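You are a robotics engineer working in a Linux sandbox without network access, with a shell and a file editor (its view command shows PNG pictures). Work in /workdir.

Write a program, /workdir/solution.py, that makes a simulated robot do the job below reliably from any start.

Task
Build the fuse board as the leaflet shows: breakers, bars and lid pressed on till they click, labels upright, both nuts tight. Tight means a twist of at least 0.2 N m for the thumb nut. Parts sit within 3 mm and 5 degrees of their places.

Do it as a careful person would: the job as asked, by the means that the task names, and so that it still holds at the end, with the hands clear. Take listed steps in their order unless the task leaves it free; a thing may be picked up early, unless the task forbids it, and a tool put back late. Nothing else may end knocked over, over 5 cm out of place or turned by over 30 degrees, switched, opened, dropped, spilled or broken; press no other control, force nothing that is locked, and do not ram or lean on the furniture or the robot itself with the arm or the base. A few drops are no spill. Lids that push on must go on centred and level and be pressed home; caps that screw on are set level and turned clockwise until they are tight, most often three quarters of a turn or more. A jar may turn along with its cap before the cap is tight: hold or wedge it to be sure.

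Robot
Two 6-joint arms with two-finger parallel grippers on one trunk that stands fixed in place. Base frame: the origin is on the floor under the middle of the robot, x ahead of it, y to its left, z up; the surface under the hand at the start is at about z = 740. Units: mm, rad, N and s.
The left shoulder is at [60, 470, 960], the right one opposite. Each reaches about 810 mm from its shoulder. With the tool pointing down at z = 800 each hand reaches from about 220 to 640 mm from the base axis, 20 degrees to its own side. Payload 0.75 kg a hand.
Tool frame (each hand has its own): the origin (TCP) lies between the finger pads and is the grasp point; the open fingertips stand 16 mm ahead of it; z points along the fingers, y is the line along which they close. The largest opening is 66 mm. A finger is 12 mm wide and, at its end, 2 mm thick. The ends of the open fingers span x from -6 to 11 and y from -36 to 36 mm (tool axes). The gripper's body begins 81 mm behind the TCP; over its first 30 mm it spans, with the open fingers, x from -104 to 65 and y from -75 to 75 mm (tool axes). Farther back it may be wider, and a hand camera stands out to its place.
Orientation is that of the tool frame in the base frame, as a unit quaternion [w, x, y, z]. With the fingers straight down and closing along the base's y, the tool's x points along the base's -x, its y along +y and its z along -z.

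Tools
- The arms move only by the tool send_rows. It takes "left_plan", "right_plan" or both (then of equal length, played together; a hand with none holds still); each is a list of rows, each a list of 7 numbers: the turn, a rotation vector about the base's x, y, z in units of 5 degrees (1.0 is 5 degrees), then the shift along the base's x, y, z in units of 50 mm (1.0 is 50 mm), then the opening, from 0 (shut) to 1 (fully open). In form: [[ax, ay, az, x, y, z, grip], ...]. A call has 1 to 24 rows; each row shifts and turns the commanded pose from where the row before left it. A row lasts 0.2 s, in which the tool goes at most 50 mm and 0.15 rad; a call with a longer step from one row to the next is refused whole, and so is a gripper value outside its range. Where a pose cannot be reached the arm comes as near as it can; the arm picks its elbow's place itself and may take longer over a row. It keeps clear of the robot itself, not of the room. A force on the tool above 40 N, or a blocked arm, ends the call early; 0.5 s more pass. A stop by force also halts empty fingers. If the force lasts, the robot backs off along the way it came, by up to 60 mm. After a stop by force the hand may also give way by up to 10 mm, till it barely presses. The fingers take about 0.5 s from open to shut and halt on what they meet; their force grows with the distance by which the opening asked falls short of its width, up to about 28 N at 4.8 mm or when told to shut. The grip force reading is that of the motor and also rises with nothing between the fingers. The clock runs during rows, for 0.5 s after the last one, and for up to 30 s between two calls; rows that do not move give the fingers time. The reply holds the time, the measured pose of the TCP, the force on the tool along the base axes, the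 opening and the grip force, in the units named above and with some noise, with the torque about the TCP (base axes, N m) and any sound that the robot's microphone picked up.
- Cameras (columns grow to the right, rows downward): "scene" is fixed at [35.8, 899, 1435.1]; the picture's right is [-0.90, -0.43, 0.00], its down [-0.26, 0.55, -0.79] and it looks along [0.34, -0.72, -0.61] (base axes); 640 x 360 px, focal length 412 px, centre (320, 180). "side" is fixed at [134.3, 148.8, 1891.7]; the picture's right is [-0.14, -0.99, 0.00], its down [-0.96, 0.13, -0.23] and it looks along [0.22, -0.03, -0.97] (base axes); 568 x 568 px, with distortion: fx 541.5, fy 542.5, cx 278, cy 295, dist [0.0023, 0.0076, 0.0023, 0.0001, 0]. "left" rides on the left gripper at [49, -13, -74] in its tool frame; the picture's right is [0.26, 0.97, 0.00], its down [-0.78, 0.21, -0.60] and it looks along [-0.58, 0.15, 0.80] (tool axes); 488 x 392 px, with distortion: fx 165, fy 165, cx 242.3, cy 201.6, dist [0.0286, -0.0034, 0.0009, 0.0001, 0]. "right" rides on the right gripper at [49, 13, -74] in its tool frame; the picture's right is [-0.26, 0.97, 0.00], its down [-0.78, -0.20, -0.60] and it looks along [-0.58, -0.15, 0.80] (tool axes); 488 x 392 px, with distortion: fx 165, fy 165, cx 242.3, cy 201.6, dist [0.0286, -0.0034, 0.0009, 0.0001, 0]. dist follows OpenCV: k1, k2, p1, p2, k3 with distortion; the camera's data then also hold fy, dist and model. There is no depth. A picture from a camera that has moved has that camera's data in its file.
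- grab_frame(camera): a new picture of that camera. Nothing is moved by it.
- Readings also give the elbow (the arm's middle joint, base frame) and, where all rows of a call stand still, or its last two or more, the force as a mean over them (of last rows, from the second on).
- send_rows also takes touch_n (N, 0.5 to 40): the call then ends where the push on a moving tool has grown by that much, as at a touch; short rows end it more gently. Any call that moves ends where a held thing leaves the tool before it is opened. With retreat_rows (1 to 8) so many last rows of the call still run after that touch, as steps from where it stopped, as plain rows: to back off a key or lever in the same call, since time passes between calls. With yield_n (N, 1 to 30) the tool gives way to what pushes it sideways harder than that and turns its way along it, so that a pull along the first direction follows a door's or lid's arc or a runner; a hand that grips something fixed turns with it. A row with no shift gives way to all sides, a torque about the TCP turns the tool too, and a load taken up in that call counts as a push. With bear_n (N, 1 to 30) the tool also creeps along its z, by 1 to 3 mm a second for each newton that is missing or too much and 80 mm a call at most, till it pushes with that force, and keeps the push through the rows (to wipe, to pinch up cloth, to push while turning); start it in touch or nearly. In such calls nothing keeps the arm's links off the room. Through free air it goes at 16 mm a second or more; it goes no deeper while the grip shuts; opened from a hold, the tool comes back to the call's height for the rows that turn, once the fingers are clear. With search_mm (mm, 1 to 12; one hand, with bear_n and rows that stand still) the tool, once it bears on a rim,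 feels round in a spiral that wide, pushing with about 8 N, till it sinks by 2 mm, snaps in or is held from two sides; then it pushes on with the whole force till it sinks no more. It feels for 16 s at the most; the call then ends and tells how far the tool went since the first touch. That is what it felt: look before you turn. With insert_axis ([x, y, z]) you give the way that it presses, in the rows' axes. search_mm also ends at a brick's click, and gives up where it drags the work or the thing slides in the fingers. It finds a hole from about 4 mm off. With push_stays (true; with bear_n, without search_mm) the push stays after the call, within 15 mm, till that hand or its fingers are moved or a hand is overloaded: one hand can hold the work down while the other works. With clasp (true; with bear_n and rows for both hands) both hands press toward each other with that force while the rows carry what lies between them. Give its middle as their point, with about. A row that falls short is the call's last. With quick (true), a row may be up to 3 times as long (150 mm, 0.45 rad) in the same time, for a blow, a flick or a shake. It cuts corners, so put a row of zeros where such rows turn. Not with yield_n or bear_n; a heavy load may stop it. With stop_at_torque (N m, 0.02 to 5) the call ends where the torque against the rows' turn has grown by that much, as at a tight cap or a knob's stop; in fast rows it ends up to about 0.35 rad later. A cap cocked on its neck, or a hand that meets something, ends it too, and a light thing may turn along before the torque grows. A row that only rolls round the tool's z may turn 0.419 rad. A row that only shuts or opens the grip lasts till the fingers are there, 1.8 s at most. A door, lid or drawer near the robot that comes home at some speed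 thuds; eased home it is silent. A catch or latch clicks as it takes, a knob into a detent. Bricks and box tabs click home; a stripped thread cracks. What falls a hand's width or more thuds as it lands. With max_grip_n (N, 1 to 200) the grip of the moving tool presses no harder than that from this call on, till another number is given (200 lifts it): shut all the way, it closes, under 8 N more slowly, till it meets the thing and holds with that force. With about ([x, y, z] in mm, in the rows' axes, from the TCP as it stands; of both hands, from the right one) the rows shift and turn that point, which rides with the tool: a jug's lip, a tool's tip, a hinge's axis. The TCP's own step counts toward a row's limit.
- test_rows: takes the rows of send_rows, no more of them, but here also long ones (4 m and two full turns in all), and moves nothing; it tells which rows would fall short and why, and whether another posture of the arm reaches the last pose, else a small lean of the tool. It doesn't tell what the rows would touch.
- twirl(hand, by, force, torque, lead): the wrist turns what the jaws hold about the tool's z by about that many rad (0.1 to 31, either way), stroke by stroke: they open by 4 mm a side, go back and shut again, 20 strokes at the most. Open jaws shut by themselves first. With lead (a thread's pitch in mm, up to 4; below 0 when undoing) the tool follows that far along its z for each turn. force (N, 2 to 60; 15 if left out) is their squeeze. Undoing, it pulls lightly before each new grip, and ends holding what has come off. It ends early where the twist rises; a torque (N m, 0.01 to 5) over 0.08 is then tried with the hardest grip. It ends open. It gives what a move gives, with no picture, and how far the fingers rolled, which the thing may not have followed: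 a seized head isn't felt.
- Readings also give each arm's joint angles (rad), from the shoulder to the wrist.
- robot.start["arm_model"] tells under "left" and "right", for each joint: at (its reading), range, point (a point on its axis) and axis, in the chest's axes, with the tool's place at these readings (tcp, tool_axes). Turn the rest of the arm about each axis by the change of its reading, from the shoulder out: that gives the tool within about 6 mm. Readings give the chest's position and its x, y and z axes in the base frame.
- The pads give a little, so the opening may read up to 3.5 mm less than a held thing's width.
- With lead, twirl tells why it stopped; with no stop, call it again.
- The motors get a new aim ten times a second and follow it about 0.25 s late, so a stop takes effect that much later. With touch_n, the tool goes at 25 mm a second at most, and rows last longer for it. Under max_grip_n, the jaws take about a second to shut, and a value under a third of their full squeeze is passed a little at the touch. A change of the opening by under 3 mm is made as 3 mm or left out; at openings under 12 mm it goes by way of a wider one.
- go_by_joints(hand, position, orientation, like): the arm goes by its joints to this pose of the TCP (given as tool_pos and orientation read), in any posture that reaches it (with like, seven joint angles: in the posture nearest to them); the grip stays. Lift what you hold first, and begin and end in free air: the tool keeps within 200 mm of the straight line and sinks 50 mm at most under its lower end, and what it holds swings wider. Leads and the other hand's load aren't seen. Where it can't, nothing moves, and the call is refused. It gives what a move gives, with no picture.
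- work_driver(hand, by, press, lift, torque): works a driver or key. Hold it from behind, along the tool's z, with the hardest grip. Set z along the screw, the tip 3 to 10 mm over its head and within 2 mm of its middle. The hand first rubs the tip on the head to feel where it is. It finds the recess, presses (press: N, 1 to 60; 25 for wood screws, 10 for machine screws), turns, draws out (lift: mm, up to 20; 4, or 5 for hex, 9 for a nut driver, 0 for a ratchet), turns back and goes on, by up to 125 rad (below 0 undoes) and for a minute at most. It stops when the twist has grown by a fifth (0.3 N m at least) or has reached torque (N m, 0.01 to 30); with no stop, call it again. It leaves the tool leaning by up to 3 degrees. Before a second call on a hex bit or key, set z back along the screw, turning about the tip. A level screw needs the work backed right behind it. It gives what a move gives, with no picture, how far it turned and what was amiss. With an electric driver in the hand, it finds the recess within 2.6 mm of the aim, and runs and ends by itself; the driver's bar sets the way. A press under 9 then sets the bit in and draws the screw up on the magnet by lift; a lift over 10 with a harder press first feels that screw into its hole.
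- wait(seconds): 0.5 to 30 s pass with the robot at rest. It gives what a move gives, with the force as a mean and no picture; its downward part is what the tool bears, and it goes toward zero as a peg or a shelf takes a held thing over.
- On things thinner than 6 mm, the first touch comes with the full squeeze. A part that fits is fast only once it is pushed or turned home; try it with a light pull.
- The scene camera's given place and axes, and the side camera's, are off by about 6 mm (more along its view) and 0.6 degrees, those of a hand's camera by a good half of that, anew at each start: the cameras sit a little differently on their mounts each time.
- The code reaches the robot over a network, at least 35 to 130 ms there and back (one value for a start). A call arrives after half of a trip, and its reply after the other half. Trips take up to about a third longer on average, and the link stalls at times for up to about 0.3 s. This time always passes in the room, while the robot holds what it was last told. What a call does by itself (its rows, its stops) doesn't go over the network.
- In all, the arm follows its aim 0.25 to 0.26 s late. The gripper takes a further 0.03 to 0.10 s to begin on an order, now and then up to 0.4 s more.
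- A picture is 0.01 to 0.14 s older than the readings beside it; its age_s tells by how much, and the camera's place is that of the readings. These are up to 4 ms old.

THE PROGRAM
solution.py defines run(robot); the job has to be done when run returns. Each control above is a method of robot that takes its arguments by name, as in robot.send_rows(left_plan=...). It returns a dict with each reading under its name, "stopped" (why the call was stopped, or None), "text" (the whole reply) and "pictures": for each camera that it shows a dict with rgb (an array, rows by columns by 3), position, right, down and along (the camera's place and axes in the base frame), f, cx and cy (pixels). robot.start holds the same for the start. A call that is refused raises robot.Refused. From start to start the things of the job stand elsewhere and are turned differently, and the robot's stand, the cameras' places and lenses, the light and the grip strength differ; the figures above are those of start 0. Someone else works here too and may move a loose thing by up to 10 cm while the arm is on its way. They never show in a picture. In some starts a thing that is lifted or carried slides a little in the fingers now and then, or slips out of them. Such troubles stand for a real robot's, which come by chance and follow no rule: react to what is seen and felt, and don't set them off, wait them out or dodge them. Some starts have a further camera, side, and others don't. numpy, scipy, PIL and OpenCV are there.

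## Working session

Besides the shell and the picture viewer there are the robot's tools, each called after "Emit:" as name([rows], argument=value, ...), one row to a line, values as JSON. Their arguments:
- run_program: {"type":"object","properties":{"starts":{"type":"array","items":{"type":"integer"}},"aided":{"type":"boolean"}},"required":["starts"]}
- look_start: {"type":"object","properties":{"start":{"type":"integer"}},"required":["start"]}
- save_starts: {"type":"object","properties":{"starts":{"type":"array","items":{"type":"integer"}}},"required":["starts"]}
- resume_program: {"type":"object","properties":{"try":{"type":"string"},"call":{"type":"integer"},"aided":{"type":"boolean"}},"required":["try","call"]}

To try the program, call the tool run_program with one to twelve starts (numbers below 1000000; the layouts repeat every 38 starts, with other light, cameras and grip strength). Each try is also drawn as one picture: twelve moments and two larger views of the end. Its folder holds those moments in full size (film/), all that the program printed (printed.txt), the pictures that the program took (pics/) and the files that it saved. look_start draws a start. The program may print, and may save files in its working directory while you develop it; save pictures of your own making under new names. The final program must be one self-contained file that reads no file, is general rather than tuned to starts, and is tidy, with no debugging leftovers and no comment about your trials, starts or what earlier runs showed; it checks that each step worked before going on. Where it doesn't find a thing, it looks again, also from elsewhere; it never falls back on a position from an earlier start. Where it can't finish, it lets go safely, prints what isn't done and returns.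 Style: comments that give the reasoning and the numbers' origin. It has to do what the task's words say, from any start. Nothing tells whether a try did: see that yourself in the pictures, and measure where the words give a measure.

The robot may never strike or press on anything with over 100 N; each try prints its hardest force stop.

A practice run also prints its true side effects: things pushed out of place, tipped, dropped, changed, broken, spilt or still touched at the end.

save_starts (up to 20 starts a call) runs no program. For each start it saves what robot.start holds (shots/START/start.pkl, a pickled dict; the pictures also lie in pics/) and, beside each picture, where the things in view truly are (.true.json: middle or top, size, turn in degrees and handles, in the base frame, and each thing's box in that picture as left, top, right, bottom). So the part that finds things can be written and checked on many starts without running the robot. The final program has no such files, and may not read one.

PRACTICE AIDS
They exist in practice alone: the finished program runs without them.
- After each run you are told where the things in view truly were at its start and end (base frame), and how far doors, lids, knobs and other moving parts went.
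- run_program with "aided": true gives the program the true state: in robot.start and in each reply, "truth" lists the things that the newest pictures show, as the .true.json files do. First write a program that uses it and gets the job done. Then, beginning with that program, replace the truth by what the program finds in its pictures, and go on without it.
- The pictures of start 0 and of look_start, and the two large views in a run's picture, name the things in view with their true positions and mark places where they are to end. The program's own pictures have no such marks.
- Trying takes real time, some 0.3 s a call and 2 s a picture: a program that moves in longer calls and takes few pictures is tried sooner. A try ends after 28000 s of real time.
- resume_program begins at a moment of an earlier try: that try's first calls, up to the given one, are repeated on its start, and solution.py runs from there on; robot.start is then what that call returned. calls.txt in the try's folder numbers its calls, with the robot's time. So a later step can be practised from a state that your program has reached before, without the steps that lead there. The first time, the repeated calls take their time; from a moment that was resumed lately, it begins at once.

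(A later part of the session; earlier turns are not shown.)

```bash
cd /workdir; cat src/25_parts.py; cat dev/h.py; cat dev/rp.py; cat /tmp/t2.py
```

```text
# ---------------------------------------------------------------- the things of the job
# All places are given in the housing's frame: its origin is in the middle of the housing's underside, on the
# mat; x points away from the robot, y to its left. A part's own frame is that of its seat, with the origin in
# the middle of its underside. The sizes (mm) were measured by fitting these shapes to hand camera pictures.

FLOOR, WALL_TOP, SILL, BOSS_TOP, STUD_TOP = 4, 28, 8, 20, 73
STUDS, NOTCHES, SOCKETS = (122, -122), (70, 0, -70), (48, -48)
NOTCH_X, SOCKET_X, TROUGH_X, TROUGH_FLOOR = -85.3, 63.7, -50.4, 29
MAT = (-232, 106.6), (-404, 463), (-8, 0)
TABLE = (-271, 420), (-566, 640), (-38, -8)
NOSE_TOP, COVER_TOP, FIN_X = 67.3, 34.4, 54.8
NUT_WIDTH, NUT_HEIGHT, COLLAR, WHEEL = 25.3, 17, 5, np.array([0, 0, 11])


def both(span):
    return span, (-span[1], -span[0])


def fence(xs, ys, zs, thick, colour):
    """Four walls whose outsides span xs and ys."""
    return [box((xs[0], xs[0] + thick), ys, zs, colour), box((xs[1] - thick, xs[1]), ys, zs, colour),
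            box(xs, (ys[0], ys[0] + thick), zs, colour), box(xs, (ys[1] - thick, ys[1]), zs, colour)]


def housing_pieces():
    front, ends = (-87, -83.7), [140] + [y + side for y in NOTCHES for side in (11.6, -11.6)] + [-140]
    trough = (TROUGH_X - 8.6, TROUGH_X + 8.6), (-85.7, 85.7)
    pieces = [box(174, 280, (0, FLOOR), 'white'), box((83.7, 87), 280, (0, WALL_TOP), 'white'),
              box(front, 280, (0, SILL), 'white'), box(35.6, 180.8, (FLOOR, 11.4), 'steel'),
              box(*trough, (FLOOR, TROUGH_FLOOR), 'white'), *fence(*trough, (TROUGH_FLOOR, 37.3), 2.5, 'white')]
    pieces += [box(front, ends[k:k + 2], (0, WALL_TOP), 'white') for k in (0, 2, 4, 6)]
    pieces += [box(174, ys, (0, WALL_TOP), 'white') for ys in both((136.7, 140))]
    pieces += [box(39.2, ys, (FLOOR, 21.2), 'black') for ys in both((90.4, 97.6))]
    for y in STUDS:
        pieces += [rod(0, y, 18, (FLOOR, BOSS_TOP), 'white'), rod(0, y, 6, (BOSS_TOP, STUD_TOP), 'white')]
    for y, colour in zip(SOCKETS, ('blue', 'green')):
        pieces += fence((SOCKET_X - 10, SOCKET_X + 10), (y - 31, y + 31), (FLOOR, 12.8), 2, colour)
    return pieces


def module_pieces(slots, colour):
    """A module for the rail, whose slots are 18 mm apart. Its label is on the far side, its lever on the near."""
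    width = 18 * slots - 1.5
    pieces = [box(80.7, width, (7.4, 47.3), 'white'), box(44.2, width, (47.3, NOSE_TOP), colour)]
    pieces += [box(xs, width, (0, 7.4), 'white') for xs in both((18.3, 40.35))]
    if colour != 'grey':
        pieces += [box((-13.4, -6.4), width - 4, (NOSE_TOP, 75.7), 'black'),
                   box((7.9, 18.3), width - 0.3, (NOSE_TOP, NOSE_TOP + 0.1), 'white', solid=False)]
    return pieces


def bar_pieces(colour):
    return ([box(14, 55.3, (0, 26.8), colour), box(8.6, 53, (26.8, 33.4), 'brass')]
            + [rod(0, 10.3 * k, 5.9, (34.2, 34.3), 'white', solid=False) for k in range(-2, 3)])


def cover_pieces():
    plate = (COVER_TOP - 2.5, COVER_TOP)
    pieces = [box(174, ys, plate, 'white') for ys in both((90.3, 139.8))]
    pieces += [box(xs, 279.6, plate, 'white') for xs in both((23.3, 87))]
    pieces += fence((-87, 87), (-139.8, 139.8), (0, COVER_TOP), 3, 'white')
    pieces += fence((-25.8, 25.8), (-92.8, 92.8), (COVER_TOP, 39.5), 2.5, 'white')
    pieces += [box(xs, 61.7, (COVER_TOP, 47.6), 'white') for xs in both((FIN_X - 4.2, FIN_X + 4.2))]
    return pieces + [rod(0, y, 7.4, (COVER_TOP - 1, COVER_TOP + 0.1), 'hole', solid=False) for y in STUDS]


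def comb_pieces():
    copper = (22.6, 23.8)
    return ([box(9.8, 163, (0, 22.6), 'white'), box(8, 161, copper, 'copper')]
            + [box((4, 21.1), (y - 3.6, y + 3.6), copper, 'copper') for y in range(-63, 64, 18)])


def nut_pieces():
    """A knurled wheel on a collar. Its thread catches only with the collar down."""
    return [rod(0, 0, NUT_WIDTH, (COLLAR, NUT_HEIGHT), 'mirror'),
            rod(0, 0, NUT_WIDTH - 0.2, (COLLAR - 0.1, NUT_HEIGHT + 0.1), 'brass', solid=False),
            rod(0, 0, 14.3, (0, COLLAR), 'brass'), rod(0, 0, 7.8, (-0.1, COLLAR), 'hole', solid=False),
            rod(0, 0, 5.6, (COLLAR, NUT_HEIGHT + 0.2), 'hole', solid=False)]


def leaflet_pieces():
    """Room, in steps, for an A3 card that leans back by 30 degrees; the origin is in the middle of its foot."""
    return [box((10 * k, 200), 600, (0, 17 * (k + 1)), 'none') for k in range(15)]


def finger_pieces(side):
    """A finger in the tool's frame, with y counted from its pad."""
    def slab(*levels):
        return np.array([(x, side * y, z) for xs, ys, z in levels for x in xs for y in ys], float), 'black', True
    waist = (-20.7, 17.8), (5, 23.1), -35
    return ([slab(((-2.35, 7.55), (0, 1.4), 15.75), waist)],
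            [slab(waist, ((-28.5, 18), (6.5, 24), -57)), box(41, (7 * side, 24.5 * side), (-85, -56), 'black'),
             rod(17, -48, 22, (3.5 * side, 25.5 * side), 'black', axis=1)])


MODULES = {'main': (2, 'red'), 'trip': (2, 'yellow'), 'orange': (1, 'orange'), 'blue': (1, 'blue'),
           'green': (1, 'green'), 'blank': (1, 'grey')}
SHAPES = {
    'housing': Shape(housing_pieces(), 3.5), 'leaflet': Shape(leaflet_pieces(), 100),
    'mat': Shape([box(*MAT, 'mat')], 8), 'table': Shape([box(*TABLE, 'wood')], 10),
    **{kind: Shape(module_pieces(*sort), 2) for kind, sort in MODULES.items()},
    'neutral': Shape(bar_pieces('blue'), 2), 'earth': Shape(bar_pieces('green'), 2),
    'grommet': Shape([box(xs, 28.5, (0, 22.4), 'black') for xs in both((2.4, 6.3))]
                     + [box(4.8, 22, (3, 22.4), 'black')], 1.5),
    'sleeve': Shape([rod(0, 0, 15.8, (0, 39.8), 'black'), rod(0, 0, 9.3, (-0.1, 39.9), 'hole', solid=False)], 1.5),
    'nut': Shape(nut_pieces(), 1.5), 'comb': Shape(comb_pieces(), 2.5), 'cover': Shape(cover_pieces(), 4),
    'lid': Shape([box(57.3, 191.2, (0, 24), 'smoke')], 4),
    # The robot keeps its hands some 25 mm off its trunk, whose top is at z = 833.
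    'trunk': Shape([box((-300, 208), 1240, (0, 862), 'black')], 200),
    'clutter': Shape([box(1000, 1500, (0, 90), 'black')], 200),
    'palm': Shape([box(46, 150, (-111, -81), 'black')], 20),
    **{('blade', side): Shape(finger_pieces(side)[0], 2) for side in (1, -1)},
    **{('knuckle', side): Shape(finger_pieces(side)[1], 20) for side in (1, -1)},
}


def slot(first, slots=1):
    """The seat of a module on the rail, whose slots are counted from the left."""
    return pose(p=(0, 81 - 18 * (first - 1) - 9 * (slots - 1), FLOOR))


# The leaflet's steps in their order: each part with its seat.
SEATS = [*[('grommet', pose(p=(NOTCH_X, y, SILL - 3))) for y in NOTCHES],
         *[(kind, pose(p=(SOCKET_X, y, FLOOR))) for kind, y in zip(('neutral', 'earth'), SOCKETS)],
         ('main', slot(1, 2)), ('trip', slot(3, 2)), ('orange', slot(5)), ('blue', slot(6)), ('blue', slot(7)),
         ('green', slot(8)), ('green', slot(9)), ('blank', slot(10)), ('comb', pose(p=(TROUGH_X, 0, TROUGH_FLOOR))),
         *[('sleeve', pose(p=(0, y, BOSS_TOP))) for y in STUDS], ('cover', pose(p=(0, 0, WALL_TOP))),
         *[('nut', pose(p=(0, y, WALL_TOP + COVER_TOP))) for y in STUDS], ('lid', pose(p=(0, 0, WALL_TOP + COVER_TOP)))]
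"dev harness: logs, overlays, watchdog, saved states"
import sys,os,time,pickle,signal,traceback,builtins,json;sys.path[:0]=['/workdir/dev','/workdir']
import mk,vw,ov;globals().update(mk.load());sol=sys.modules['sol']
np.set_printoptions(precision=1,suppress=True,linewidth=220)
OUT=None;T0=time.time();R=None;J=None
def log(*a):
    global OUT
    OUT=OUT or open('out.txt','w');builtins.print('%4d'%R.n,*a,file=OUT,flush=True)
def say(*a): log('!!',*a);builtins.print(R.n,*a)
sol.print=say
class Logged:
    def __init__(s,robot,n=0): s.r=robot;s.start=robot.start;s.Refused=robot.Refused;s.log=[];s.n=n;s.pics=0;s.wait_s=0;s.t=0
    def __getattr__(s,name):
        f=getattr(s.r,name)
        def call(**kw):
            t=time.time();r=f(**kw);s.wait_s+=time.time()-t;s.n+=1;s.t=r.get('t',s.t);s.pics+=name=='grab_frame'
            s.log.append((s.n,name,kw,{k:v for k,v in r.items() if k not in('text','pictures')},{}))
            if name=='grab_frame':
                p=dict(r['pictures'][kw['camera']]);p['rgb']=cv2.imencode('.png',p['rgb'])[1];s.log[-1][4]['pic']=p
            s.log[-1][4]['text']=[l for l in r.get('text','').split('\n') if not l.startswith(('t:','left_','right_','chest'))];extra=[l[:130] for l in r.get('text','').split('\n') if l and not l.startswith(('t:','left_','right_','chest','left joints allow','right joints allow','stops so far'))]
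            if name!='grab_frame' and extra: log('   >>',extra)
            return r
        return call
def wrap(cls,name):
    def deco(f):
        old=getattr(cls,name);setattr(cls,name,lambda *a,**k:f(old,*a,**k))
    return deco
def d6(g): return '%s%s'%(g[:3],g[3:]/DEG)
def lean(T): return int(np.arccos(-T[2,2].clip(-1,1))/DEG+.5)
def off(part,T): return np.r_[part.middle-place(T,part.shape.middle),gap(T,part.T)[3:]]
CTX={'seat':None};SPOT=[]
@wrap(Arm,'send')
def _(old,s,aims,*a,**k):
    q0,a0=s.tool.q.copy(),s.aim.copy()
    try: old(s,aims,*a,**k)
    finally:
        if R.log: R.log[-1][4].update(arm=s.name,q0=q0,a0=a0,aims=aims,q=s.tool.q.copy(),way=s.way.copy(),bias=s.bias.copy(),held=s.hand.held and s.hand.held.kind,step=s.in_step)
@wrap(Arm,'follow')
def _(old,s,path,*a,**k):
    old(s,path,*a,**k);R.log[-1][4].update(wanted=path[-1],by=sys._getframe(2).f_code.co_name)
    if k.get('opening')==0 and k.get('touch'): log('    twist %.2f'%J.in_hand.turns,'F',np.array(s.reply[s.name+'_contact_force']),'%d deg'%(5*len(path)),'lean',lean(s.tool.T),'err',-gap(s.tool.T,s.tool.at(path[-1]))[:3],'Mz %.2f'%s.twist,'signs',J.in_hand.signs-1,s.hand.opening)
    elif 'force' in k: log('    pull',k['force'],'F',np.array(s.reply[s.name+'_contact_force']),s.hand.opening,'mat',inv(J.scene.base.T)[:3,3],'yaw %.1f'%(-turn_of(J.scene.base.T)[2]/DEG),'housing',d6(gap(np.eye(4),J.housing.T)))
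def where(s):
    p=s.hand.held
    return ' part '+d6(off(p,CTX['seat'].T)) if p and CTX['seat'] else ''
@wrap(Arm,'line')
def _(old,s,*stops,**k):
    old(s,*stops,**k);log('    line err',-gap(s.tool.T,stops[-1])[:3],where(s))
@wrap(Arm,'press')
def _(old,s,T,force,**k):
    old(s,T,force,**k)
    if force: log('    press',force,'F',s.reply[s.name+'_contact_force'],'z %.1f'%s.tool.T[2,3],where(s))
@wrap(Arm,'look')
def _(old,s):
    p=J.in_hand;T=p.T if p and p.local is not None else None;H=s.tool.T;e=old(s);txt=''
    if T is not None:
        a=e.agreement(p);txt='%s %d/%d moved %s'%(p.kind,a[1],a[0],d6(off(p,T)))
    log('   look',s.name[0],'fixed %.2f'%s.scene.share(e),'hand',gap(H,s.tool.T)[:3],txt,where(s))
    os.makedirs('ov',exist_ok=True);cv2.imwrite('ov/%04d.jpg'%R.n,ov.overlay(e.view,e,2)[...,::-1],[1,88]);return e
@wrap(Job,'pick')
def _(old,s,leg):
    log(' pick',leg.part.kind,leg.hand,'cost %.0f'%leg.cost,'at',leg.part.middle,'tilt',180-lean(leg.start),'w %.0f'%leg.width,'pad',place(leg.grasp,PADS),'lean',lean(leg.start@leg.grasp),'>',lean(leg.goal@leg.grasp),'to',leg.goal[:3,3],leg.last)
    r=old(s,leg);log('    holds',r[0].hand.opening,r[0].reply[r[0].name+'_grasp_force']);return r
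@wrap(Job,'insert')
def _(old,s,arm,seat,room):
    CTX['seat']=seat
    try: old(s,arm,seat,room);log('  inserted',s.clicked)
    finally: CTX['seat']=None
@wrap(Job,'check_hold')
def _(old,s,arm):
    p=arm.hand.held;f=Belief.recall;k=[];g=Belief.seek;L=[]
    def recall(*a): k.append('r');L.append(p.local);return f(*a)
    def seek(*a,**kw): k.append('s');return g(*a,**kw)
    Belief.recall,Belief.seek=recall,seek
    L0=p.local;os.makedirs('hold',exist_ok=True);pickle.dump((s.scene,arm.name),open('hold/%d.pkl'%(R.n+1),'wb'))
    try: v=old(s,arm)
    finally: Belief.recall,Belief.seek=f,g
    d=lambda A,B:d6(gap(A@pose(p=place(inv(L0),PADS)),B@pose(p=place(inv(L0),PADS))))
    log('    hold',d(L0,p.local),'WIDE'+where(arm) if k and k[-1]=='s' else 'refused '+d(L0,L[-1]) if k else '','shade %.2f'%groove_shade(v,p) if p.kind=='grommet' else '');return v
for name in('put','thumb','screw','recover','make_room','seek','revisit'):
    def f(old,s,*a,name=name,**k): log(' ',name);return old(s,*a,**k)
    wrap(Job,name)(f)
@wrap(Job,'lies_in')
def _(old,s,arm,part,seat):
    r=old(s,arm,part,seat);log('  lies_in',r,d6(off(part,seat.T)));return r
@wrap(Search,'take')
def _(old,s,part,poses,least):
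    f=Search.fit;keep=[]
    def fit(b,p,T): r=f(b,p,T);keep.append((r,p.T,T));return r
    Search.fit=fit
    try: r=old(s,part,poses,least)
    finally: Search.fit=f
    if len(s.evidence)<5:
        sh,T,T0=max(keep,key=lambda k:k[0]);t=Thing(part.kind,T);j=s.judge(t)
        log('    take',part.kind,r,t.middle,'share %.2f of %d'%(sh,len(keep)),'tilt',180-lean(T),'gain %d/%d'%(j[0],j[1]),d6(off(t,T0)))
    return r
@wrap(Scene,'register')
def _(old,s,view,sought):
    B,H=s.base.T,s.housing.T;r=old(s,view,sought)
    if s.surveyed: log('    register',len(sought),s.mat in sought,'%.2f'%r,d6(gap(B,s.base.T)),d6(gap(H,s.housing.T)))
    return r
@wrap(Arm,'sync')
def _(old,s):
    T=s.tool.T;old(s);log('    sync',s.name[0],gap(T,s.tool.T)[:3])
@wrap(Job,'survey')
def _(old,s):
    old(s);log('base',s.scene.base.T[:3,3],' | '.join('%s %s t%d'%(p.kind,p.middle.round().astype(int).tolist(),180-lean(p.T)) if p.local is not None else p.kind+' LOST' for p in s.scene.parts))
    pickle.dump([(p.kind,p.local) for p in s.scene.parts]+[('base',s.scene.base.local)],open('found.pkl','wb'))
    lost=[p.kind for p in s.scene.parts if p.local is None]
    if lost: say('lost after survey',lost)
@wrap(Job,'slide')
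def _(old,s,handle,goal):
    log('== slide',handle.kind,s.way_to(goal),'t %.0f'%R.t,[(p.kind,p.middle) for p in s.scene.beside_mat])
    try: old(s,handle,goal)
    finally: log('  slid, left',s.way_to(goal),'yaw %.1f'%(-turn_of(s.scene.base.T)[2]/DEG),'housing',d6(gap(np.eye(4),s.housing.T)),'table',d6(gap(np.eye(4),s.scene.table.T)))
def state(s):
    keep=s.robot;s.robot=None
    for a in s.arms.values(): a.robot=None
    try: os.makedirs('st',exist_ok=True);pickle.dump(s,open('st/%d.pkl'%R.n,'wb'))
    finally:
        s.robot=keep
        for a in s.arms.values(): a.robot=s.robot
ONLY=set();START=int(os.getcwd().split('start')[-1]) if 'start' in os.getcwd() else -1;STOP=[None];TRY=[0];MOST=[99]
class Skip(Exception): pass
@wrap(Job,'advance')
def _(old,s,*a):
    TRY[0]+=1
    if TRY[0]>MOST[0]: raise Skip()
    return old(s,*a)
@wrap(Job,'mount')
def _(old,s,kind,seat):
    if any(p.seat is not None and np.allclose(p.seat.local[:3,3],seat.local[:3,3]) and p.kind==kind for p in s.scene.parts): return True
    if ONLY and kind not in ONLY: return True
    if kind==STOP[0]: return False
    state(s);log('==',kind,'t %.0f wall %.0f wait %.0f pics %d'%(R.t,time.time()-T0,R.wait_s,R.pics));TRY[0]=0
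    try: return old(s,kind,seat)
    except Skip:
        say('SKIPPED',kind);s.recover();p=s.in_hand
        if p and p.local is not None and misfit(p,seat)[0]<6: p.local,p.parent,p.seat=seat.local,s.housing,seat
        return True
def alarm(*a): raise KeyboardInterrupt('watchdog')
def main(robot,limit=3300,resume=None,body=None):
    global R,J
    R=Logged(robot);signal.signal(signal.SIGALRM,alarm);signal.alarm(limit)
    try:
        if resume:
            R.n=int(os.path.basename(resume)[:-4]);J=pickle.load(open(resume,'rb'));J.robot=R;J.survey=lambda:None
            for a in J.arms.values(): a.robot=R
            Job.survey=lambda s:None;del J.survey
        else: J=Job(R)
        (body or Job.build)(J)
    except BaseException: say(traceback.format_exc()[-900:])
    finally:
        signal.alarm(0);pickle.dump(R.log,open('log.pkl','wb'));say('end t %.0f wall %.0f wait %.0f pics %d'%(R.t,time.time()-T0,R.wait_s,R.pics))
"replay recorded pictures on a saved state"
import sys,os,glob,pickle,time;sys.path[:0]=['/workdir/dev','/workdir']
import mk,vw,ov;globals().update(mk.load())
np.set_printoptions(precision=1,suppress=True,linewidth=220)
LOG={}
def logof(run):
    if run not in LOG:
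        LOG.clear();LOG[run]={e[0]:e for e in pickle.load(open(f'/workdir/runs/{run}/log.pkl','rb'))}
    return LOG[run]
def state(run,n):
    k=max(k for k in (int(os.path.basename(f)[:-4]) for f in glob.glob(f'/workdir/runs/{run}/st/*.pkl')) if k<n)
    return pickle.load(open(f'/workdir/runs/{run}/st/{k}.pkl','rb'))
def shot(J,run,n):
    L=logof(run);name=L[n][2]['camera'];k=n
    while L[k][1]=='grab_frame': k-=1
    a=J.arms[name];a.note({**L[k][3],'text':''});p=dict(L[n][4]['pic']);p['rgb']=cv2.imdecode(p['rgb'],1)
    return J.scene.see(a.hand,p)
def lean(T): return int(np.arccos(T[2,2].clip(-1,1))/DEG+.5)
def yaw(T): return int(np.degrees(np.arctan2(T[1,1],T[0,1])))%180
import sys;sys.path[:0]=['/workdir/dev']
from rp import *
for s in sys.argv[1:]:
    run='018_start'+s;L=logof(run)
    first=min(int(os.path.basename(f)[:-4]) for f in glob.glob(f'/workdir/runs/{run}/st/*.pkl'))
    found=pickle.load(open(f'/workdir/runs/{run}/found.pkl','rb'))
    J=state(run,first+1);S=J.scene;S.leaflet.shape=SHAPES['leaflet']
    S.base.local=found[-1][1];S.housing.local=np.eye(4);S.table.local=np.eye(4);S.leaflet.local=pose(p=(165,-25,0))
    for p,(k,T) in zip(S.parts,found): p.local=T;p.parent=S.bench
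    ev=[];t=time.time()
    for n in [n for n in sorted(L) if L[n][1]=='grab_frame'][:8]:
        v=shot(J,run,n).view;v.freeze();ev.append(Evidence(v))
    for p in S.parts: p.local=None
    Search(S,ev).find(S.parts)
    bad=[]
    for p in S.parts:
        if p.local is None: bad.append(p.kind+' LOST');continue
        d=min(norm(p.middle-place(T,p.shape.middle)) for k,T in found if k==p.kind and T is not None)
        if d>3 or p.kind=='lid': bad.append('%s %s t%d off %.0f'%(p.kind,p.middle,lean(p.T),d))
    print(run,'%.0fs'%(time.time()-t),bad,flush=True)
    if s=='207':
        lid=[p for p in S.parts if p.kind=='lid'][0]
        for p in S.parts:
            if p is not lid: p.local=None
        leg=J.plan([lid],Frame(SEATS[-1][1],S.housing));print(leg.cost,leg.hand,leg.last,lean(leg.start@leg.grasp))
```

```bash
cd /workdir; grep -n "pop" runs/01[5-9]_*/out.txt | cut -c1-200; echo; awk '$1>=395 && $1<=445' runs/018_start200/out.txt | cut -c1-190
```

```text
runs/018_start200/out.txt:434: 410    >> ['heard: pop']
runs/018_start200/out.txt:467: 430    >> ['heard: pop']
runs/018_start202/out.txt:466: 441    >> ['heard: pop']
runs/019_start212/out.txt:627: 593    >> ['heard: pop']
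runs/019_start215/out.txt:643: 588    >> ['heard: pop']

 395     line err [-0.5 -0.1 -0.6]  part [-1.3  1.4 11.8][-0.5 -0.3 -0. ]
 396     line err [-0.3 -0.5  2.2]  part [-0.9  1.1  4.2][-0.7 -0.7 -0.2]
 397     press 12 F [-8.9, 4.4, 8.8] z 71.3  part [-0.7  1.6  1. ][-0.2  0.3 -0.1]
 398     press 20 F [11.4, -5.6, 20.0] z 70.3  part [-1.1  1.2  0. ][-0.1  0.2 -0.1]
 399     press 28 F [17.3, -9.0, 26.9] z 70.2  part [-1.1  1.2 -0.1][-0.1  0.2 -0.2]
 400    look l fixed 0.75 hand [-0.   0.3  0.5] green 149/199 moved [0.  0.2 0.4][-0.2 -0.3  0.3]  part [-0.7  1.2  0.3][-0.2 -0.1  0.1]
 400     take cover False [224.5 -33.8  15.8] share 0.06 of 1 tilt 0 gain 9875/3380 [1.  0.3 0. ][ 0.  -0.   0.3]
 400     hold [-0.   0.1  0.1][ 0.3  0.1 -0. ] refused [-0.   0.1  0.1][ 0.3  0.1 -0. ] 
 403     line err [-0.1  1.5  0.2] 
 403   inserted False
 404    look l fixed 0.80 hand [ 0.1 -0.5 -0.4] green 152/212 moved [ 0.2 -0.1 -0.2][-0.2 -0.2 -0.6] 
 404     take cover False [191.9  12.5  24.6] share 0.09 of 1 tilt 5 gain 14198/7777 [ 0.3  0.5 -1.5][0.1 2.4 0.3]
 404   lies_in True [-0.5  1.7  0.5][-0.5 -0.3 -0.2]
 404   thumb
 406    look l fixed 0.74 hand [-0.   0.5 -0.5] green 156/186 moved [ 0.   0.1 -0.1][-0.1 -0.1  0.2] 
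 406     take cover False [228.6  32.9  15.7] share 0.11 of 1 tilt 1 gain 51249/17517 [-0.5 -3.4 -0.1][-0.5  0.3 -0.1]
 406     take cover False [220.2  -4.4  19.7] share 0.13 of 1 tilt 4 gain 45130/16352 [ 4.2 -0.1 -3.8][ 3.1 -0.7  0.3]
 407     line err [-0.7 -0.4  1.6] 
 408     press 12 F [5.5, -4.1, 13.2] z 86.4 
 409     press 20 F [9.5, -6.1, 17.8] z 86.3 
 410    >> ['heard: pop']
 410     press 28 F [21.3, -14.3, 26.0] z 85.9 
 412     line err [-1.   0.4 -0.3] 
 413    look l fixed 0.75 hand [-0.2 -0.1  0.2] green 174/200 moved [-0.1  0.2  0.5][-0.1 -0.3 -0. ] 
 413     take cover False [220.9  27.2  15.7] share 0.15 of 1 tilt 0 gain 56762/19737 [-0.7 -2.3 -0.1][ 0.2  0.3 -1.1]
 413     take cover False [212.7 -17.2  30.8] share 0.13 of 1 tilt 5 gain 43226/16328 [-0.6  2.7  1.1][ 0.  -1.9 -0.3]
 413   lies_in True [-0.3  1.6  1. ][-0.8 -0.8 -0.1]
 413  pick green left cost 14 at [ -1.9 -42.   42.6] tilt 1 w 44 pad [ 0.  -3.  58.5] lean 23 > 22 to [ -1.6 -43.6   5.7] True
 415    look l fixed 0.68 hand [ 0.7  1.2 -0.1] green 122/141 moved [-0.1  0.2 -0.2][ 0.1  0.5 -0.2] 
 415     take cover False [ 232.1 -115.3   15.9] share 0.20 of 1 tilt 1 gain 27297/9247 [-1.8  0.1  0.1][ 0.2 -0.5 -2.4]
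 415     take cover False [228.1 -29.1  15.8] share 0.25 of 1 tilt 0 gain 27723/9238 [-4.3 -5.4  0. ][-0.3  0.3  7.2]
 416     line err [1.1 0.1 2.8] 
 417     line err [ 0.   0.6 -0.8] 
 418     holds 44.1 33.1
 420    look l fixed 0.68 hand [-0.2 -0.2  0. ] green 166/256 moved [-0.1 -0.   0.1][-0.  -0.5  0.2]  part [ 0.7 -3.3 81.3][ 0.5 -0.2  0.3]
 420     take cover False [ 239.7 -111.6   15.8] share 0.17 of 1 tilt 0 gain 37289/12235 [-1.6 -2.7 -0. ][ 0.1  0.2 -0.2]
 420     take cover False [234.1 -21.2  15.9] share 0.19 of 1 tilt 1 gain 33956/11167 [2.  0.2 0.1][-0.7 -0.8  2. ]
 420     hold [ 0.2 -0.2 -0.1][-0.6  0.  -0.1] refused [ 0.2 -0.2 -0.1][-0.6  0.  -0.1] 
 421     line err [-0.3 -0.3  0.5]  part [ 1.7 -3.6 43.8][ 0.5 -0.5  0. ]
 422    look l fixed 0.64 hand [ 0.1  0.3 -0. ] green 158/225 moved [ 0.1 -0.  -0.1][-0.   0.2  0.2]  part [ 1.8 -3.6 43.6][ 0.4 -0.3  0.2]
 422     take cover False [ 224.4 -132.4   15.8] share 0.17 of 1 tilt 0 gain 26883/9705 [ 5.4 -2.   0. ][-0.1  0.2  1.7]
 422     take cover False [205.9 -19.4  22.6] share 0.13 of 1 tilt 4 gain 19465/10042 [-4.1 -8.   0.3][2.5 0.8 2.5]
 422     hold [-0.2 -0.   0.2][ 0.1 -0.  -0.1] refused [-0.2 -0.   0.2][ 0.1 -0.  -0.1] 
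 423     line err [-0.3 -0.2 -0.5]  part [ 1.4 -3.5 37.8][ 0.5 -0.1  0.1]
 424     line err [ 0.4  0.1 -0.2]  part [ 2.3 -3.2 23. ][ 0.3 -0.2 -0.1]
 425     line err [-0.6 -0.1 -2.5]  part [-1.  -0.2 14.9][ 0.6  0.2 -0.2]
 426    look l fixed 0.63 hand [ 0.  -0.1 -0.1] green 113/157 moved [ 0.1  0.1 -0.1][ 0.1 -0.3 -0.4]  part [-0.8 -0.1 14.8][ 0.7 -0.1 -0.6]
 426     take cover False [229.4 -21.   15.9] share 0.17 of 1 tilt 0 gain 22492/7354 [2.5 1.5 0.1][-0.3 -0.3 -4.9]
 426     take cover False [268.3 -12.8  30.1] share 0.09 of 1 tilt 5 gain 16297/6262 [-0.1 -2.8  2.8][-2.2 -1.3  0.2]
 426     hold [ 0.1 -0.  -0.1][-0.1  0.1  0.4] refused [ 0.1 -0.  -0.1][-0.1  0.1  0.4] 
 427     line err [-0.1 -0.1  0.6]  part [ 0.  -0.1 13. ][-0.1 -0.2 -0.3]
 428     line err [0.6 0.2 4.3]  part [0.3 0.1 6.3][-0.3 -0.   0.1]
 429     press 12 F [5.6, -4.0, 10.3] z 76.3  part [0.3 0.6 4.8][-0.6  0.   0. ]
 430    >> ['heard: pop']
 430     press 20 F [13.0, -7.6, 15.8] z 72.0  part [-0.4  2.7  0.5][-0.2 -0.  -0.4]
 431     press 28 F [7.0, -4.2, 22.5] z 71.8  part [-0.5  2.7  0.3][-0.3  0.1 -0.3]
 432     press 36 F [22.4, -12.6, 29.7] z 71.6  part [-0.4  2.8  0.1][-0.3  0.1 -0.3]
 433     line err [-1.2  0.7 -3.8]  part [-0.7 -0.3 13.6][-0.2  0.3 -0.1]
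 434    look l fixed 0.65 hand [0.1 0.3 0.1] green 113/154 moved [0.2 0.3 0.3][-0.4 -0.3 -0.2]  part [-0.3 -0.1 13.9][-0.6 -0.  -0.4]
 434     take cover False [239.5 -63.1  15.8] share 0.08 of 1 tilt 0 gain 18278/7126 [ 5.1  4.2 -0. ][ 0.2  0.2 -5.4]
 434     take cover False [ 179.9 -134.5   26.7] share 0.11 of 1 tilt 2 gain 9985/7704 [1.3 2.  2.3][-0.2 -1.8  2.4]
 434     hold [-0.  -0.  -0.2][-0.2 -0.3  0.4] refused [-0.  -0.  -0.2][-0.2 -0.3  0.4] 
 435     line err [0.2 0.2 0.7]  part [ 0.7 -1.1 13.1][ 0.   0.2 -0.3]
 436     line err [-0.3  0.3  2.7]  part [ 0.5 -1.1  4.6][-0.1  0.1 -0.6]
 437     press 12 F [12.8, -6.0, 14.0] z 75.0  part [ 0.4 -1.   3.7][-0.3  0.1 -0.7]
 438    >> ['heard: snap']
 438     press 20 F [8.3, -3.6, 15.3] z 72.0  part [0.2 0.2 0.7][ 0.1  0.2 -0.8]
 441     line err [0.2 0.7 0. ] 
 441   inserted True
 441 == green t 721 wall 1233 wait 1072 pics 86
 441  pick green right cost 21 at [ -62.7 -274.5   38.4] tilt 0 w 44 pad [ 0.   0.  58.5] lean 8 > 8 to [-216.6 -175.8    0. ] False
 444    look r fixed 0.71 hand [-0.5 -0.3 -0.3] green 228/254 moved [-0.1 -0.1  0. ][ 0. -0. -0.] 
 445     line err [-0.5  0.7 -0. ] 
```

```bash
cd /workdir; awk '$1>=420 && $1<=475' runs/018_start202/out.txt | cut -c1-190; echo; awk '$1>=575 && $1<=600' runs/019_start212/out.txt | cut -c1-190;echo; awk '$1>=575 && $1<=595' runs/019_start215/out.txt | cut -c1-190
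```

```text
 422     line err [ 0.2  0.9 -3.4] 
 422   inserted True
 422 == green t 714 wall 1181 wait 1000 pics 87
 422  pick green right cost 17 at [ -62.2 -275.5   38.3] tilt 0 w 44 pad [ 0.  -3.  58.5] lean 53 > 53 to [ -1.  -60.6   5.9] True
 424    look r fixed 0.76 hand [ 0.8 -0.4  1. ] green 222/248 moved [-0.1 -0.2  0. ][-0.   0.  -0.1] 
 425     line err [-0.   0.1 -0.4] 
 426     line err [-0.3  0.5  1.3] 
 427     holds 44.1 32.8
 429    look r fixed 0.84 hand [-0.3  1.  -1.3] green 145/186 moved [-0.   0.7 -1.8][-0.9 -0.5  0.1]  part [ 3.9 -2.6 82.2][-0.5 -0.8 -0.3]
 429     hold [-0.4 -0.   0.3][-0.2 -0.8 -0.3]  
 430     line err [ 1.2 -0.7 -1.9]  part [ 3.3 -3.7 41.4][ 0.  -0.  -0.4]
 431    look r fixed 0.83 hand [ 0.1 -0.2 -0. ] green 148/186 moved [ 0.2 -0.3  0.1][ 0.  -0.1 -0. ]  part [ 3.5 -4.  41.5][ 0.1 -0.2 -0.4]
 431     hold [ 0.1  0.  -0.1][-0.1  0.1 -0.1]  
 432     line err [0.8 1.1 1.1]  part [ 2.7 -1.9 39.4][ 0.2 -0.3 -0.4]
 433     line err [-1.2  0.2 -2.3]  part [ 0.5 -2.8 34. ][ 0.5 -0.  -0.4]
 434     line err [ 1.  -0.9 -2.2]  part [ 3.1 -3.7 21.1][ 0.3 -0.  -0.5]
 435     line err [-0.3 -0.1 -1.2]  part [-0.3 -0.2 16.2][ 0.5 -0.  -0.5]
 436    look r fixed 0.81 hand [-0.3 -0.2  0.1] green 142/180 moved [-0.2 -0.2  0. ][-0.1 -0.2  0. ]  part [-0.5 -0.4 16.2][ 0.3 -0.3 -0.5]
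 436     hold [-0.   0.   0.1][-0.2 -0.1 -0.3]  
 437     line err [-0.5  0.7  0.6]  part [-0.6  0.8 13.1][0.2 0.3 0.1]
 438     line err [ 2.1 -0.1  1.9]  part [ 2.5 -0.2 12.3][ 0.3 -0.1 -0.1]
 439     line err [0.7 0.8 0.2]  part [0.9 0.6 2.2][ 0.4 -0.4 -0.5]
 440    >> ['heard: snap']
 440     press 12 F [-13.3, -10.3, 12.5] z 68.8  part [1.2 1.1 0.3][ 0.3 -0.6  0.5]
 441    >> ['heard: pop']
 443     line err [1.3 0.5 1.6] 
 443   inserted True
 443 == blank t 742 wall 1227 wait 1043 pics 91
 443  pick blank right cost 16 at [-125.8 -419.1    6.3] tilt 96 w 44 pad [ 0.   3.  58.5] lean 37 > 60 to [ -1.  -78.6   6. ] True
 445    look r fixed 0.66 hand [-0.1  0.1 -0.2] blank 36/218 moved [-2.  -1.5  0. ][-0.   0.   2.3] 
 445     take blank False [-130.7 -423.3    7. ] share 0.15 of 1 tilt 95 gain 4349/2343 [-2.8 -2.6  0.7][0.3 4.5 4. ]
 445     take blank True [-133.5 -414.2    4.9] share 0.70 of 1 tilt 92 gain 6443/2444 [-0.7 -2.6 -2.2][ 2.9 -1.9  3.9]
 445 !! blank: the blank is not where it was
 445   recover
 445  pick blank right cost 25 at [-133.5 -414.2    4.9] tilt 92 w 44 pad [ 0.   0.  58.5] lean 15 > 15 to [-122.2 -184.7    8.2] False
 447    look r fixed 0.69 hand [-0.8 -1.3  0.1] blank 157/202 moved [ 0.2 -1.3  0.4][-0.2  0.5  0.1] 
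 448     line err [-3.5 -0.8 -0.8] 
 449     line err [3.  0.1 2.4] 
 450     line err [2.4 1.3 2.7] 
 451     holds 44.1 32.7
 451   put
 453    look r fixed 0.70 hand [ 0.3  0.2 -0.1] blank 55/138 moved [-0.1  1.9  1.9][ 1.8  1.7 -0.8] 
 453     hold [-3.  -0.2 -2. ][-0.7  0.5  0.8] WIDE 
 454     line err [ 3.2 -0.3  2. ] 
 457     line err [ 3.4 -0.   1.9] 
 457  pick blank right cost 16 at [ -98.  -214.6    8.3] tilt 90 w 44 pad [ 0.   3.  58.5] lean 30 > 60 to [ -1.  -78.3   6. ] True
 459    look r fixed 0.60 hand [-0.1  0.6  1.5] blank 192/212 moved [ 0.9 -0.4  0.5][-0.5 -0.3  0.3] 
 460     line err [-0.4 -1.7 -1.3] 
 461     line err [1.5 1.6 2.8] 
 462     line err [1.9 1.4 1.5] 
 463     holds 43.7 32.9
 465    look r fixed 0.74 hand [-0.3 -0.3 -1.7] blank 125/152 moved [-0.4 -0.9 -1.8][-1.6 -0.3  0.4]  part [ 1.5 -6.9 79.3][-2.9  0.3  0.5]
 465     hold [-0.   0.1  0.1][-0.1  1.5 -0.5]  
 466     line err [ 1.9 -0.5  0.3]  part [ 4.  -4.  43.4][-0.9 -0.  -0.3]
 467    look r fixed 0.69 hand [-0.1 -0.1  0.1] blank 115/133 moved [-0.1 -0.   0. ][-0.4 -0.1 -0.4]  part [ 3.9 -4.  43.4][-1.3 -0.2 -0.7]
 467     hold [-0.   0.1  0.3][0.4 0.4 0.1]  
 468     line err [-0.5 -1.4 -2.8]  part [ 1.2 -5.1 35.2][-1.2  0.6 -0. ]
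 469     line err [ 1.  -1.7 -3.2]  part [ 2.8 -5.3 32.8][-1.2  0.4 -0.1]
 470     line err [ 1.7 -0.2  2. ]  part [ 3.6 -3.7 25.1][-1.  0. -0.]
 471     line err [-0.3  1.2  0.6]  part [-0.3  0.7 17.8][-0.9  0.   0.1]
 472    look r fixed 0.68 hand [ 0.1  0.1 -0.2] blank 105/129 moved [ 0.1  0.1 -0.2][ 0.   0.1 -0.1]  part [-0.2  0.8 17.5][-0.9  0.1  0.1]
 472     hold [ 0. -0.  0.][ 0. -0.  0.]  
 473     line err [0.  0.1 0.4]  part [-0.1 -0.5 12.6][-1.   0.2  0. ]
 474     line err [0.3 1.2 4.4]  part [-0.1  0.8  6.3][-0.8  0.7  0.1]
 475    >> ['heard: snap']
 475     press 12 F [-5.8, -3.2, 11.1] z 70.5  part [0.  1.8 1.2][-1.   0.2 -0.1]

 575    look r fixed 0.73 hand [0.1 0.2 0. ] sleeve 45/53 moved [ 0.7  0.2 -0.9][-0.2  0.2 -1.7] 
 577    look r fixed 0.70 hand [-0.5 -1.4 -1. ] sleeve 44/50 moved [-0.1  0.1 -1.2][-0.1 -0.  -0.3] 
 577   lies_in True [ 0.6  0.3 -0.2][ 0.1  0.1 -2.1]
 577 !! The sleeve is seen in its seat.
 577 == cover t 947 wall 1697 wait 1566 pics 116
 577  pick cover left cost 9 at [ -0.7 314.9  24.8] tilt 0 w 8 pad [-54.8   0.   43. ] lean 8 > 8 to [-1.   1.1 30. ] True
 580    look l fixed 0.69 hand [ 0.9  0.3 -0.2] cover 223/263 moved [ 0.  -0.2 -0. ][-0. -0.  0.] 
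 581     line err [-2.9  0.2 -2.5] 
 582     line err [-1.2 -0.8 -2.6] 
 583     line err [-0.3  1.2  1.1] 
 584     holds 9.6 33.1
 586    look l fixed 0.60 hand [ 0.2 -0.1  1.3] cover 155/200 moved [ 0.2 -0.2  1.2][-0.1  0.1 -0.1]  part [-1.2  0.2 43.8][ 0.1  0.4 -0.4]
 586     hold [-0. -0.  0.][-0.2 -0.  -0. ]  
 587     line err [-1.7  1.  -0.6]  part [-1.8  1.2 22.2][0.  0.2 0.2]
 588    look l fixed 0.63 hand [-0.1  0.  -0.4] cover 150/197 moved [-0.1  0.1 -0.4][-0.  0. -0.]  part [-1.9  1.3 21.8][0.  0.2 0.2]
 588     hold [-0.1 -0.  -0.1][ 0.   0.1 -0. ]  
 589     line err [-1.5  1.5 -3.2]  part [-1.8  1.7 14.3][ 0.7  0.5 -0.2]
 590     line err [-0.6 -0.1 -1.5]  part [-0.8 -0.2 14.3][ 0.1  0.3 -0.1]
 591     line err [-0.7  1.2 -1.8]  part [-0.8  1.2  1. ][-0.1  0.1  0.1]
 592    look l fixed 0.66 hand [ 0.2  0.1 -0.2] cover 141/176 moved [ 0.1  0.1 -0.3][0.  0.1 0.1]  part [-0.5  1.3  0.7][-0.1  0.2  0.2]
 592     hold [0.1 0.  0. ][-0.  -0.  -0.1]  
 593    >> ['heard: pop']
 595     line err [ 0.1  0.  -0.3] 
 595   inserted False
 596    look l fixed 0.70 hand [0.  0.3 0.3] cover 157/181 moved [ 0.3 -0.1  0.1][ 0.  -0.4 -0. ] 
 596   lies_in True [-0.4  1.6  0.4][ 0.1 -0.1  0.3]
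 596 !! The cover is seen in its seat.
 596 == nut t 976 wall 1739 wait 1606 pics 121
 596  pick nut left cost 10 at [-158.4 -169.6    8.7] tilt 0 w 25 pad [ 0.  0. 11.] lean 15 > 15 to [ -1.  123.   70.4] True
 598    look l fixed 0.67 hand [-0.4 -0.3 -0.1] nut 81/91 moved [ 0.2 -0.2  0. ][-0.  -0.   0.6] 
 599     line err [-0.9  0.2  1.2] 
 600     line err [ 0.6 -0.2  1.9] 

 575     line err [-0.1 -0.7  0.9] 
 575   inserted False
 576    look l fixed 0.71 hand [ 0.1 -0.1  0. ] sleeve 27/39 moved [-0.2 -0.2 -0.2][ 0.9 -1.1 -0.2] 
 576   lies_in True [-0.5  0.1 -0.6][ 0.4 -0.7 -0.6]
 576 !! The sleeve is seen in its seat.
 576 == sleeve t 912 wall 1786 wait 1649 pics 116
 576  pick sleeve right cost 10 at [  50.9 -302.2   20.1] tilt 0 w 16 pad [ 0.  0. 30.] lean 23 > 22 to [  -1.3 -120.3   22. ] True
 579    look r fixed 0.67 hand [-0.1 -1.5 -0.4] sleeve 24/47 moved [-0.2 -1.1  0. ][-0.1 -0.   0.1] 
 579     take sleeve False [  50.7 -303.4   20.1] share 0.44 of 1 tilt 0 gain 121/130 [ 0.  -0.1  0. ][-0.2 -0.1  0.9]
 579     take sleeve False [156.4 -91.4   0. ] share 0.13 of 1 tilt 90 gain 221/232 [ 1.4 -0.7 -0. ][ 0.   0.  -0.1]
 579     take sleeve False [147.  -93.5  -0.1] share 0.16 of 1 tilt 90 gain 228/216 [-4.2 -4.2 -0.1][ 0.   0.1 -4.4]
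 579     take sleeve False [148.6 -92.4  -0. ] share 0.15 of 1 tilt 90 gain 227/225 [-3.7 -2.8 -0.1][ 0.   0.1 -4. ]
 579     take sleeve False [  50.6 -303.5   20. ] share 0.44 of 1 tilt 0 gain 124/131 [-0.8 -0.5 -0. ][-0.2 -0.1  0.9]
 580     line err [0.4 0.8 0.9] 
 581     line err [-0.1 -1.3 -1. ] 
 582     holds 14.8 33.3
 584    look r fixed 0.71 hand [0.4 0.5 0.6] sleeve 43/48 moved [0.4 0.5 1. ][-0.   0.4 -0.1]  part [ 0.9  2.5 76.6][0.2 0.1 0.1]
 584     hold [ 0.2  0.1 -0.3][ 0.1 -0.5  0.1]  
 585     line err [ 0.1 -1.  -2.4]  part [ 0.2 -1.1 60.6][ 0.  -0.1 -0.4]
 586    look r fixed 0.68 hand [-0.2  0.  -0. ] sleeve 45/50 moved [-0.3 -0.1  0.1][-0.1  0.1 -0.1]  part [ 0.1 -1.1 60.6][-0.1  0.  -0.5]
 586     hold [ 0.   0.  -0.1][-0.1 -0.1  0.1]  
 587     line err [ 0.4 -0.3  1.3]  part [ 0.4 -0.2 59.3][ 0.   0.  -0.4]
 588    >> ['heard: pop']
 588     line err [-0.1  0.5 -1.3]  part [-0.   0.5 41.7][-0.1 -0.  -0.7]
 589    >> ['heard: snap']
 589     line err [ 0.6 -0.   1.3]  part [ 0.7 -0.   0.3][-0.2 -0.2 -0.9]
 592     line err [ 0.4 -0.2 -1. ] 
 592   inserted True
 592 !! The sleeve has clicked in.
 592 == cover t 938 wall 1826 wait 1686 pics 119
 592  pick cover left cost 9 at [ -1.  315.2  24.7] tilt 0 w 8 pad [-54.8   0.   43. ] lean 8 > 7 to [-1.7  1.6 30.1] True
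 595    look l fixed 0.66 hand [ 0.4  0.7 -0.1] cover 211/245 moved [ 0.3 -0.2 -0. ][-0. -0.  0.] 
```

```bash
cd /workdir; ls runs/019_start212 runs/019_start212/film | head -40; grep -n "heard\|==" runs/018_start200/out.txt | cut -c1-60 | tr '\n' ';'; echo; echo; for r in runs/018_* runs/019_*; do echo $r $(grep -c "snap" $r/out.txt) $(grep -c "pop" $r/out.txt); done
```

```text
runs/019_start212:
calls.txt
film
film.png
found.pkl
hold
log.pkl
out.txt
ov
pics
printed.txt
solution.py
st

runs/019_start212/film:
00_0s.png
01_59s.png
02_95s.png
03_159s.png
04_224s.png
05_348s.png
06_483s.png
07_700s.png
08_820s.png
09_1013s.png
10_1187s.png
11_1437s.png
5:  20 == grommet t 31 wall 98 wait 29 pics 8;23:  36 == grommet t 69 wall 142 wait 66 pics 12;41:  52 == grommet t 91 wall 173 wait 94 pics 16;65:  73 == neutral t 120 wall 214 wait 132 pics 21;92: 101    >> ['heard: snap'];96: 104 == earth t 174 wall 287 wait 198 pics 26;121: 131    >> ['heard: snap'];125: 134 == main t 227 wall 359 wait 264 pics 31;156: 166    >> ['heard: snap'];160: 169 == trip t 284 wall 430 wait 330 pics 37;189: 200    >> ['heard: snap'];193: 203 == orange t 341 wall 512 wait 406 pics 43;244: 253    >> ['heard: snap'];248: 256 == blue t 425 wall 669 wait 553 pics 51;291: 298    >> ['heard: snap'];294: 300 == blue t 496 wall 821 wait 696 pics 60;359: 353    >> ['heard: snap'];363: 356 == green t 590 wall 992 wait 855 pics 69;434: 410    >> ['heard: pop'];467: 430    >> ['heard: pop'];479: 438    >> ['heard: snap'];483: 441 == green t 721 wall 1233 wait 1072 pics 86;521: 473    >> ['heard: snap'];525: 476 == blank t 784 wall 1326 wait 1156 pics 92;597: 533    >> ['heard: snap'];601: 536 == comb t 881 wall 1477 wait 1291 pics 104;671: 595    >> ['heard: snap'];674: 597 == sleeve t 973 wall 1620 wait 1422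 pics 117;694: 617 == sleeve t 1011 wall 1669 wait 1464 pics 122;713: 636 == cover t 1041 wall 1709 wait 1501 pics 126;767: 686 == nut t 1110 wall 1832 wait 1615 pics 140;819: 752 == nut t 1258 wall 2125 wait 1902 pics 147;892: 848    >> ['heard: snap'];898: 858 == lid t 1510 wall 2609 wait 2377 pics 156;912: 871    >> ['heard: snap'];

runs/018_start200 13 2
runs/018_start201 12 0
runs/018_start202 12 1
runs/018_start203 12 0
runs/018_start204 12 0
runs/018_start205 10 0
runs/018_start206 11 0
runs/018_start207 11 0
runs/019_start208 11 0
runs/019_start209 12 0
runs/019_start210 12 0
runs/019_start211 12 0
runs/019_start212 12 1
runs/019_start213 12 0
runs/019_start214 11 0
runs/019_start215 12 1
```

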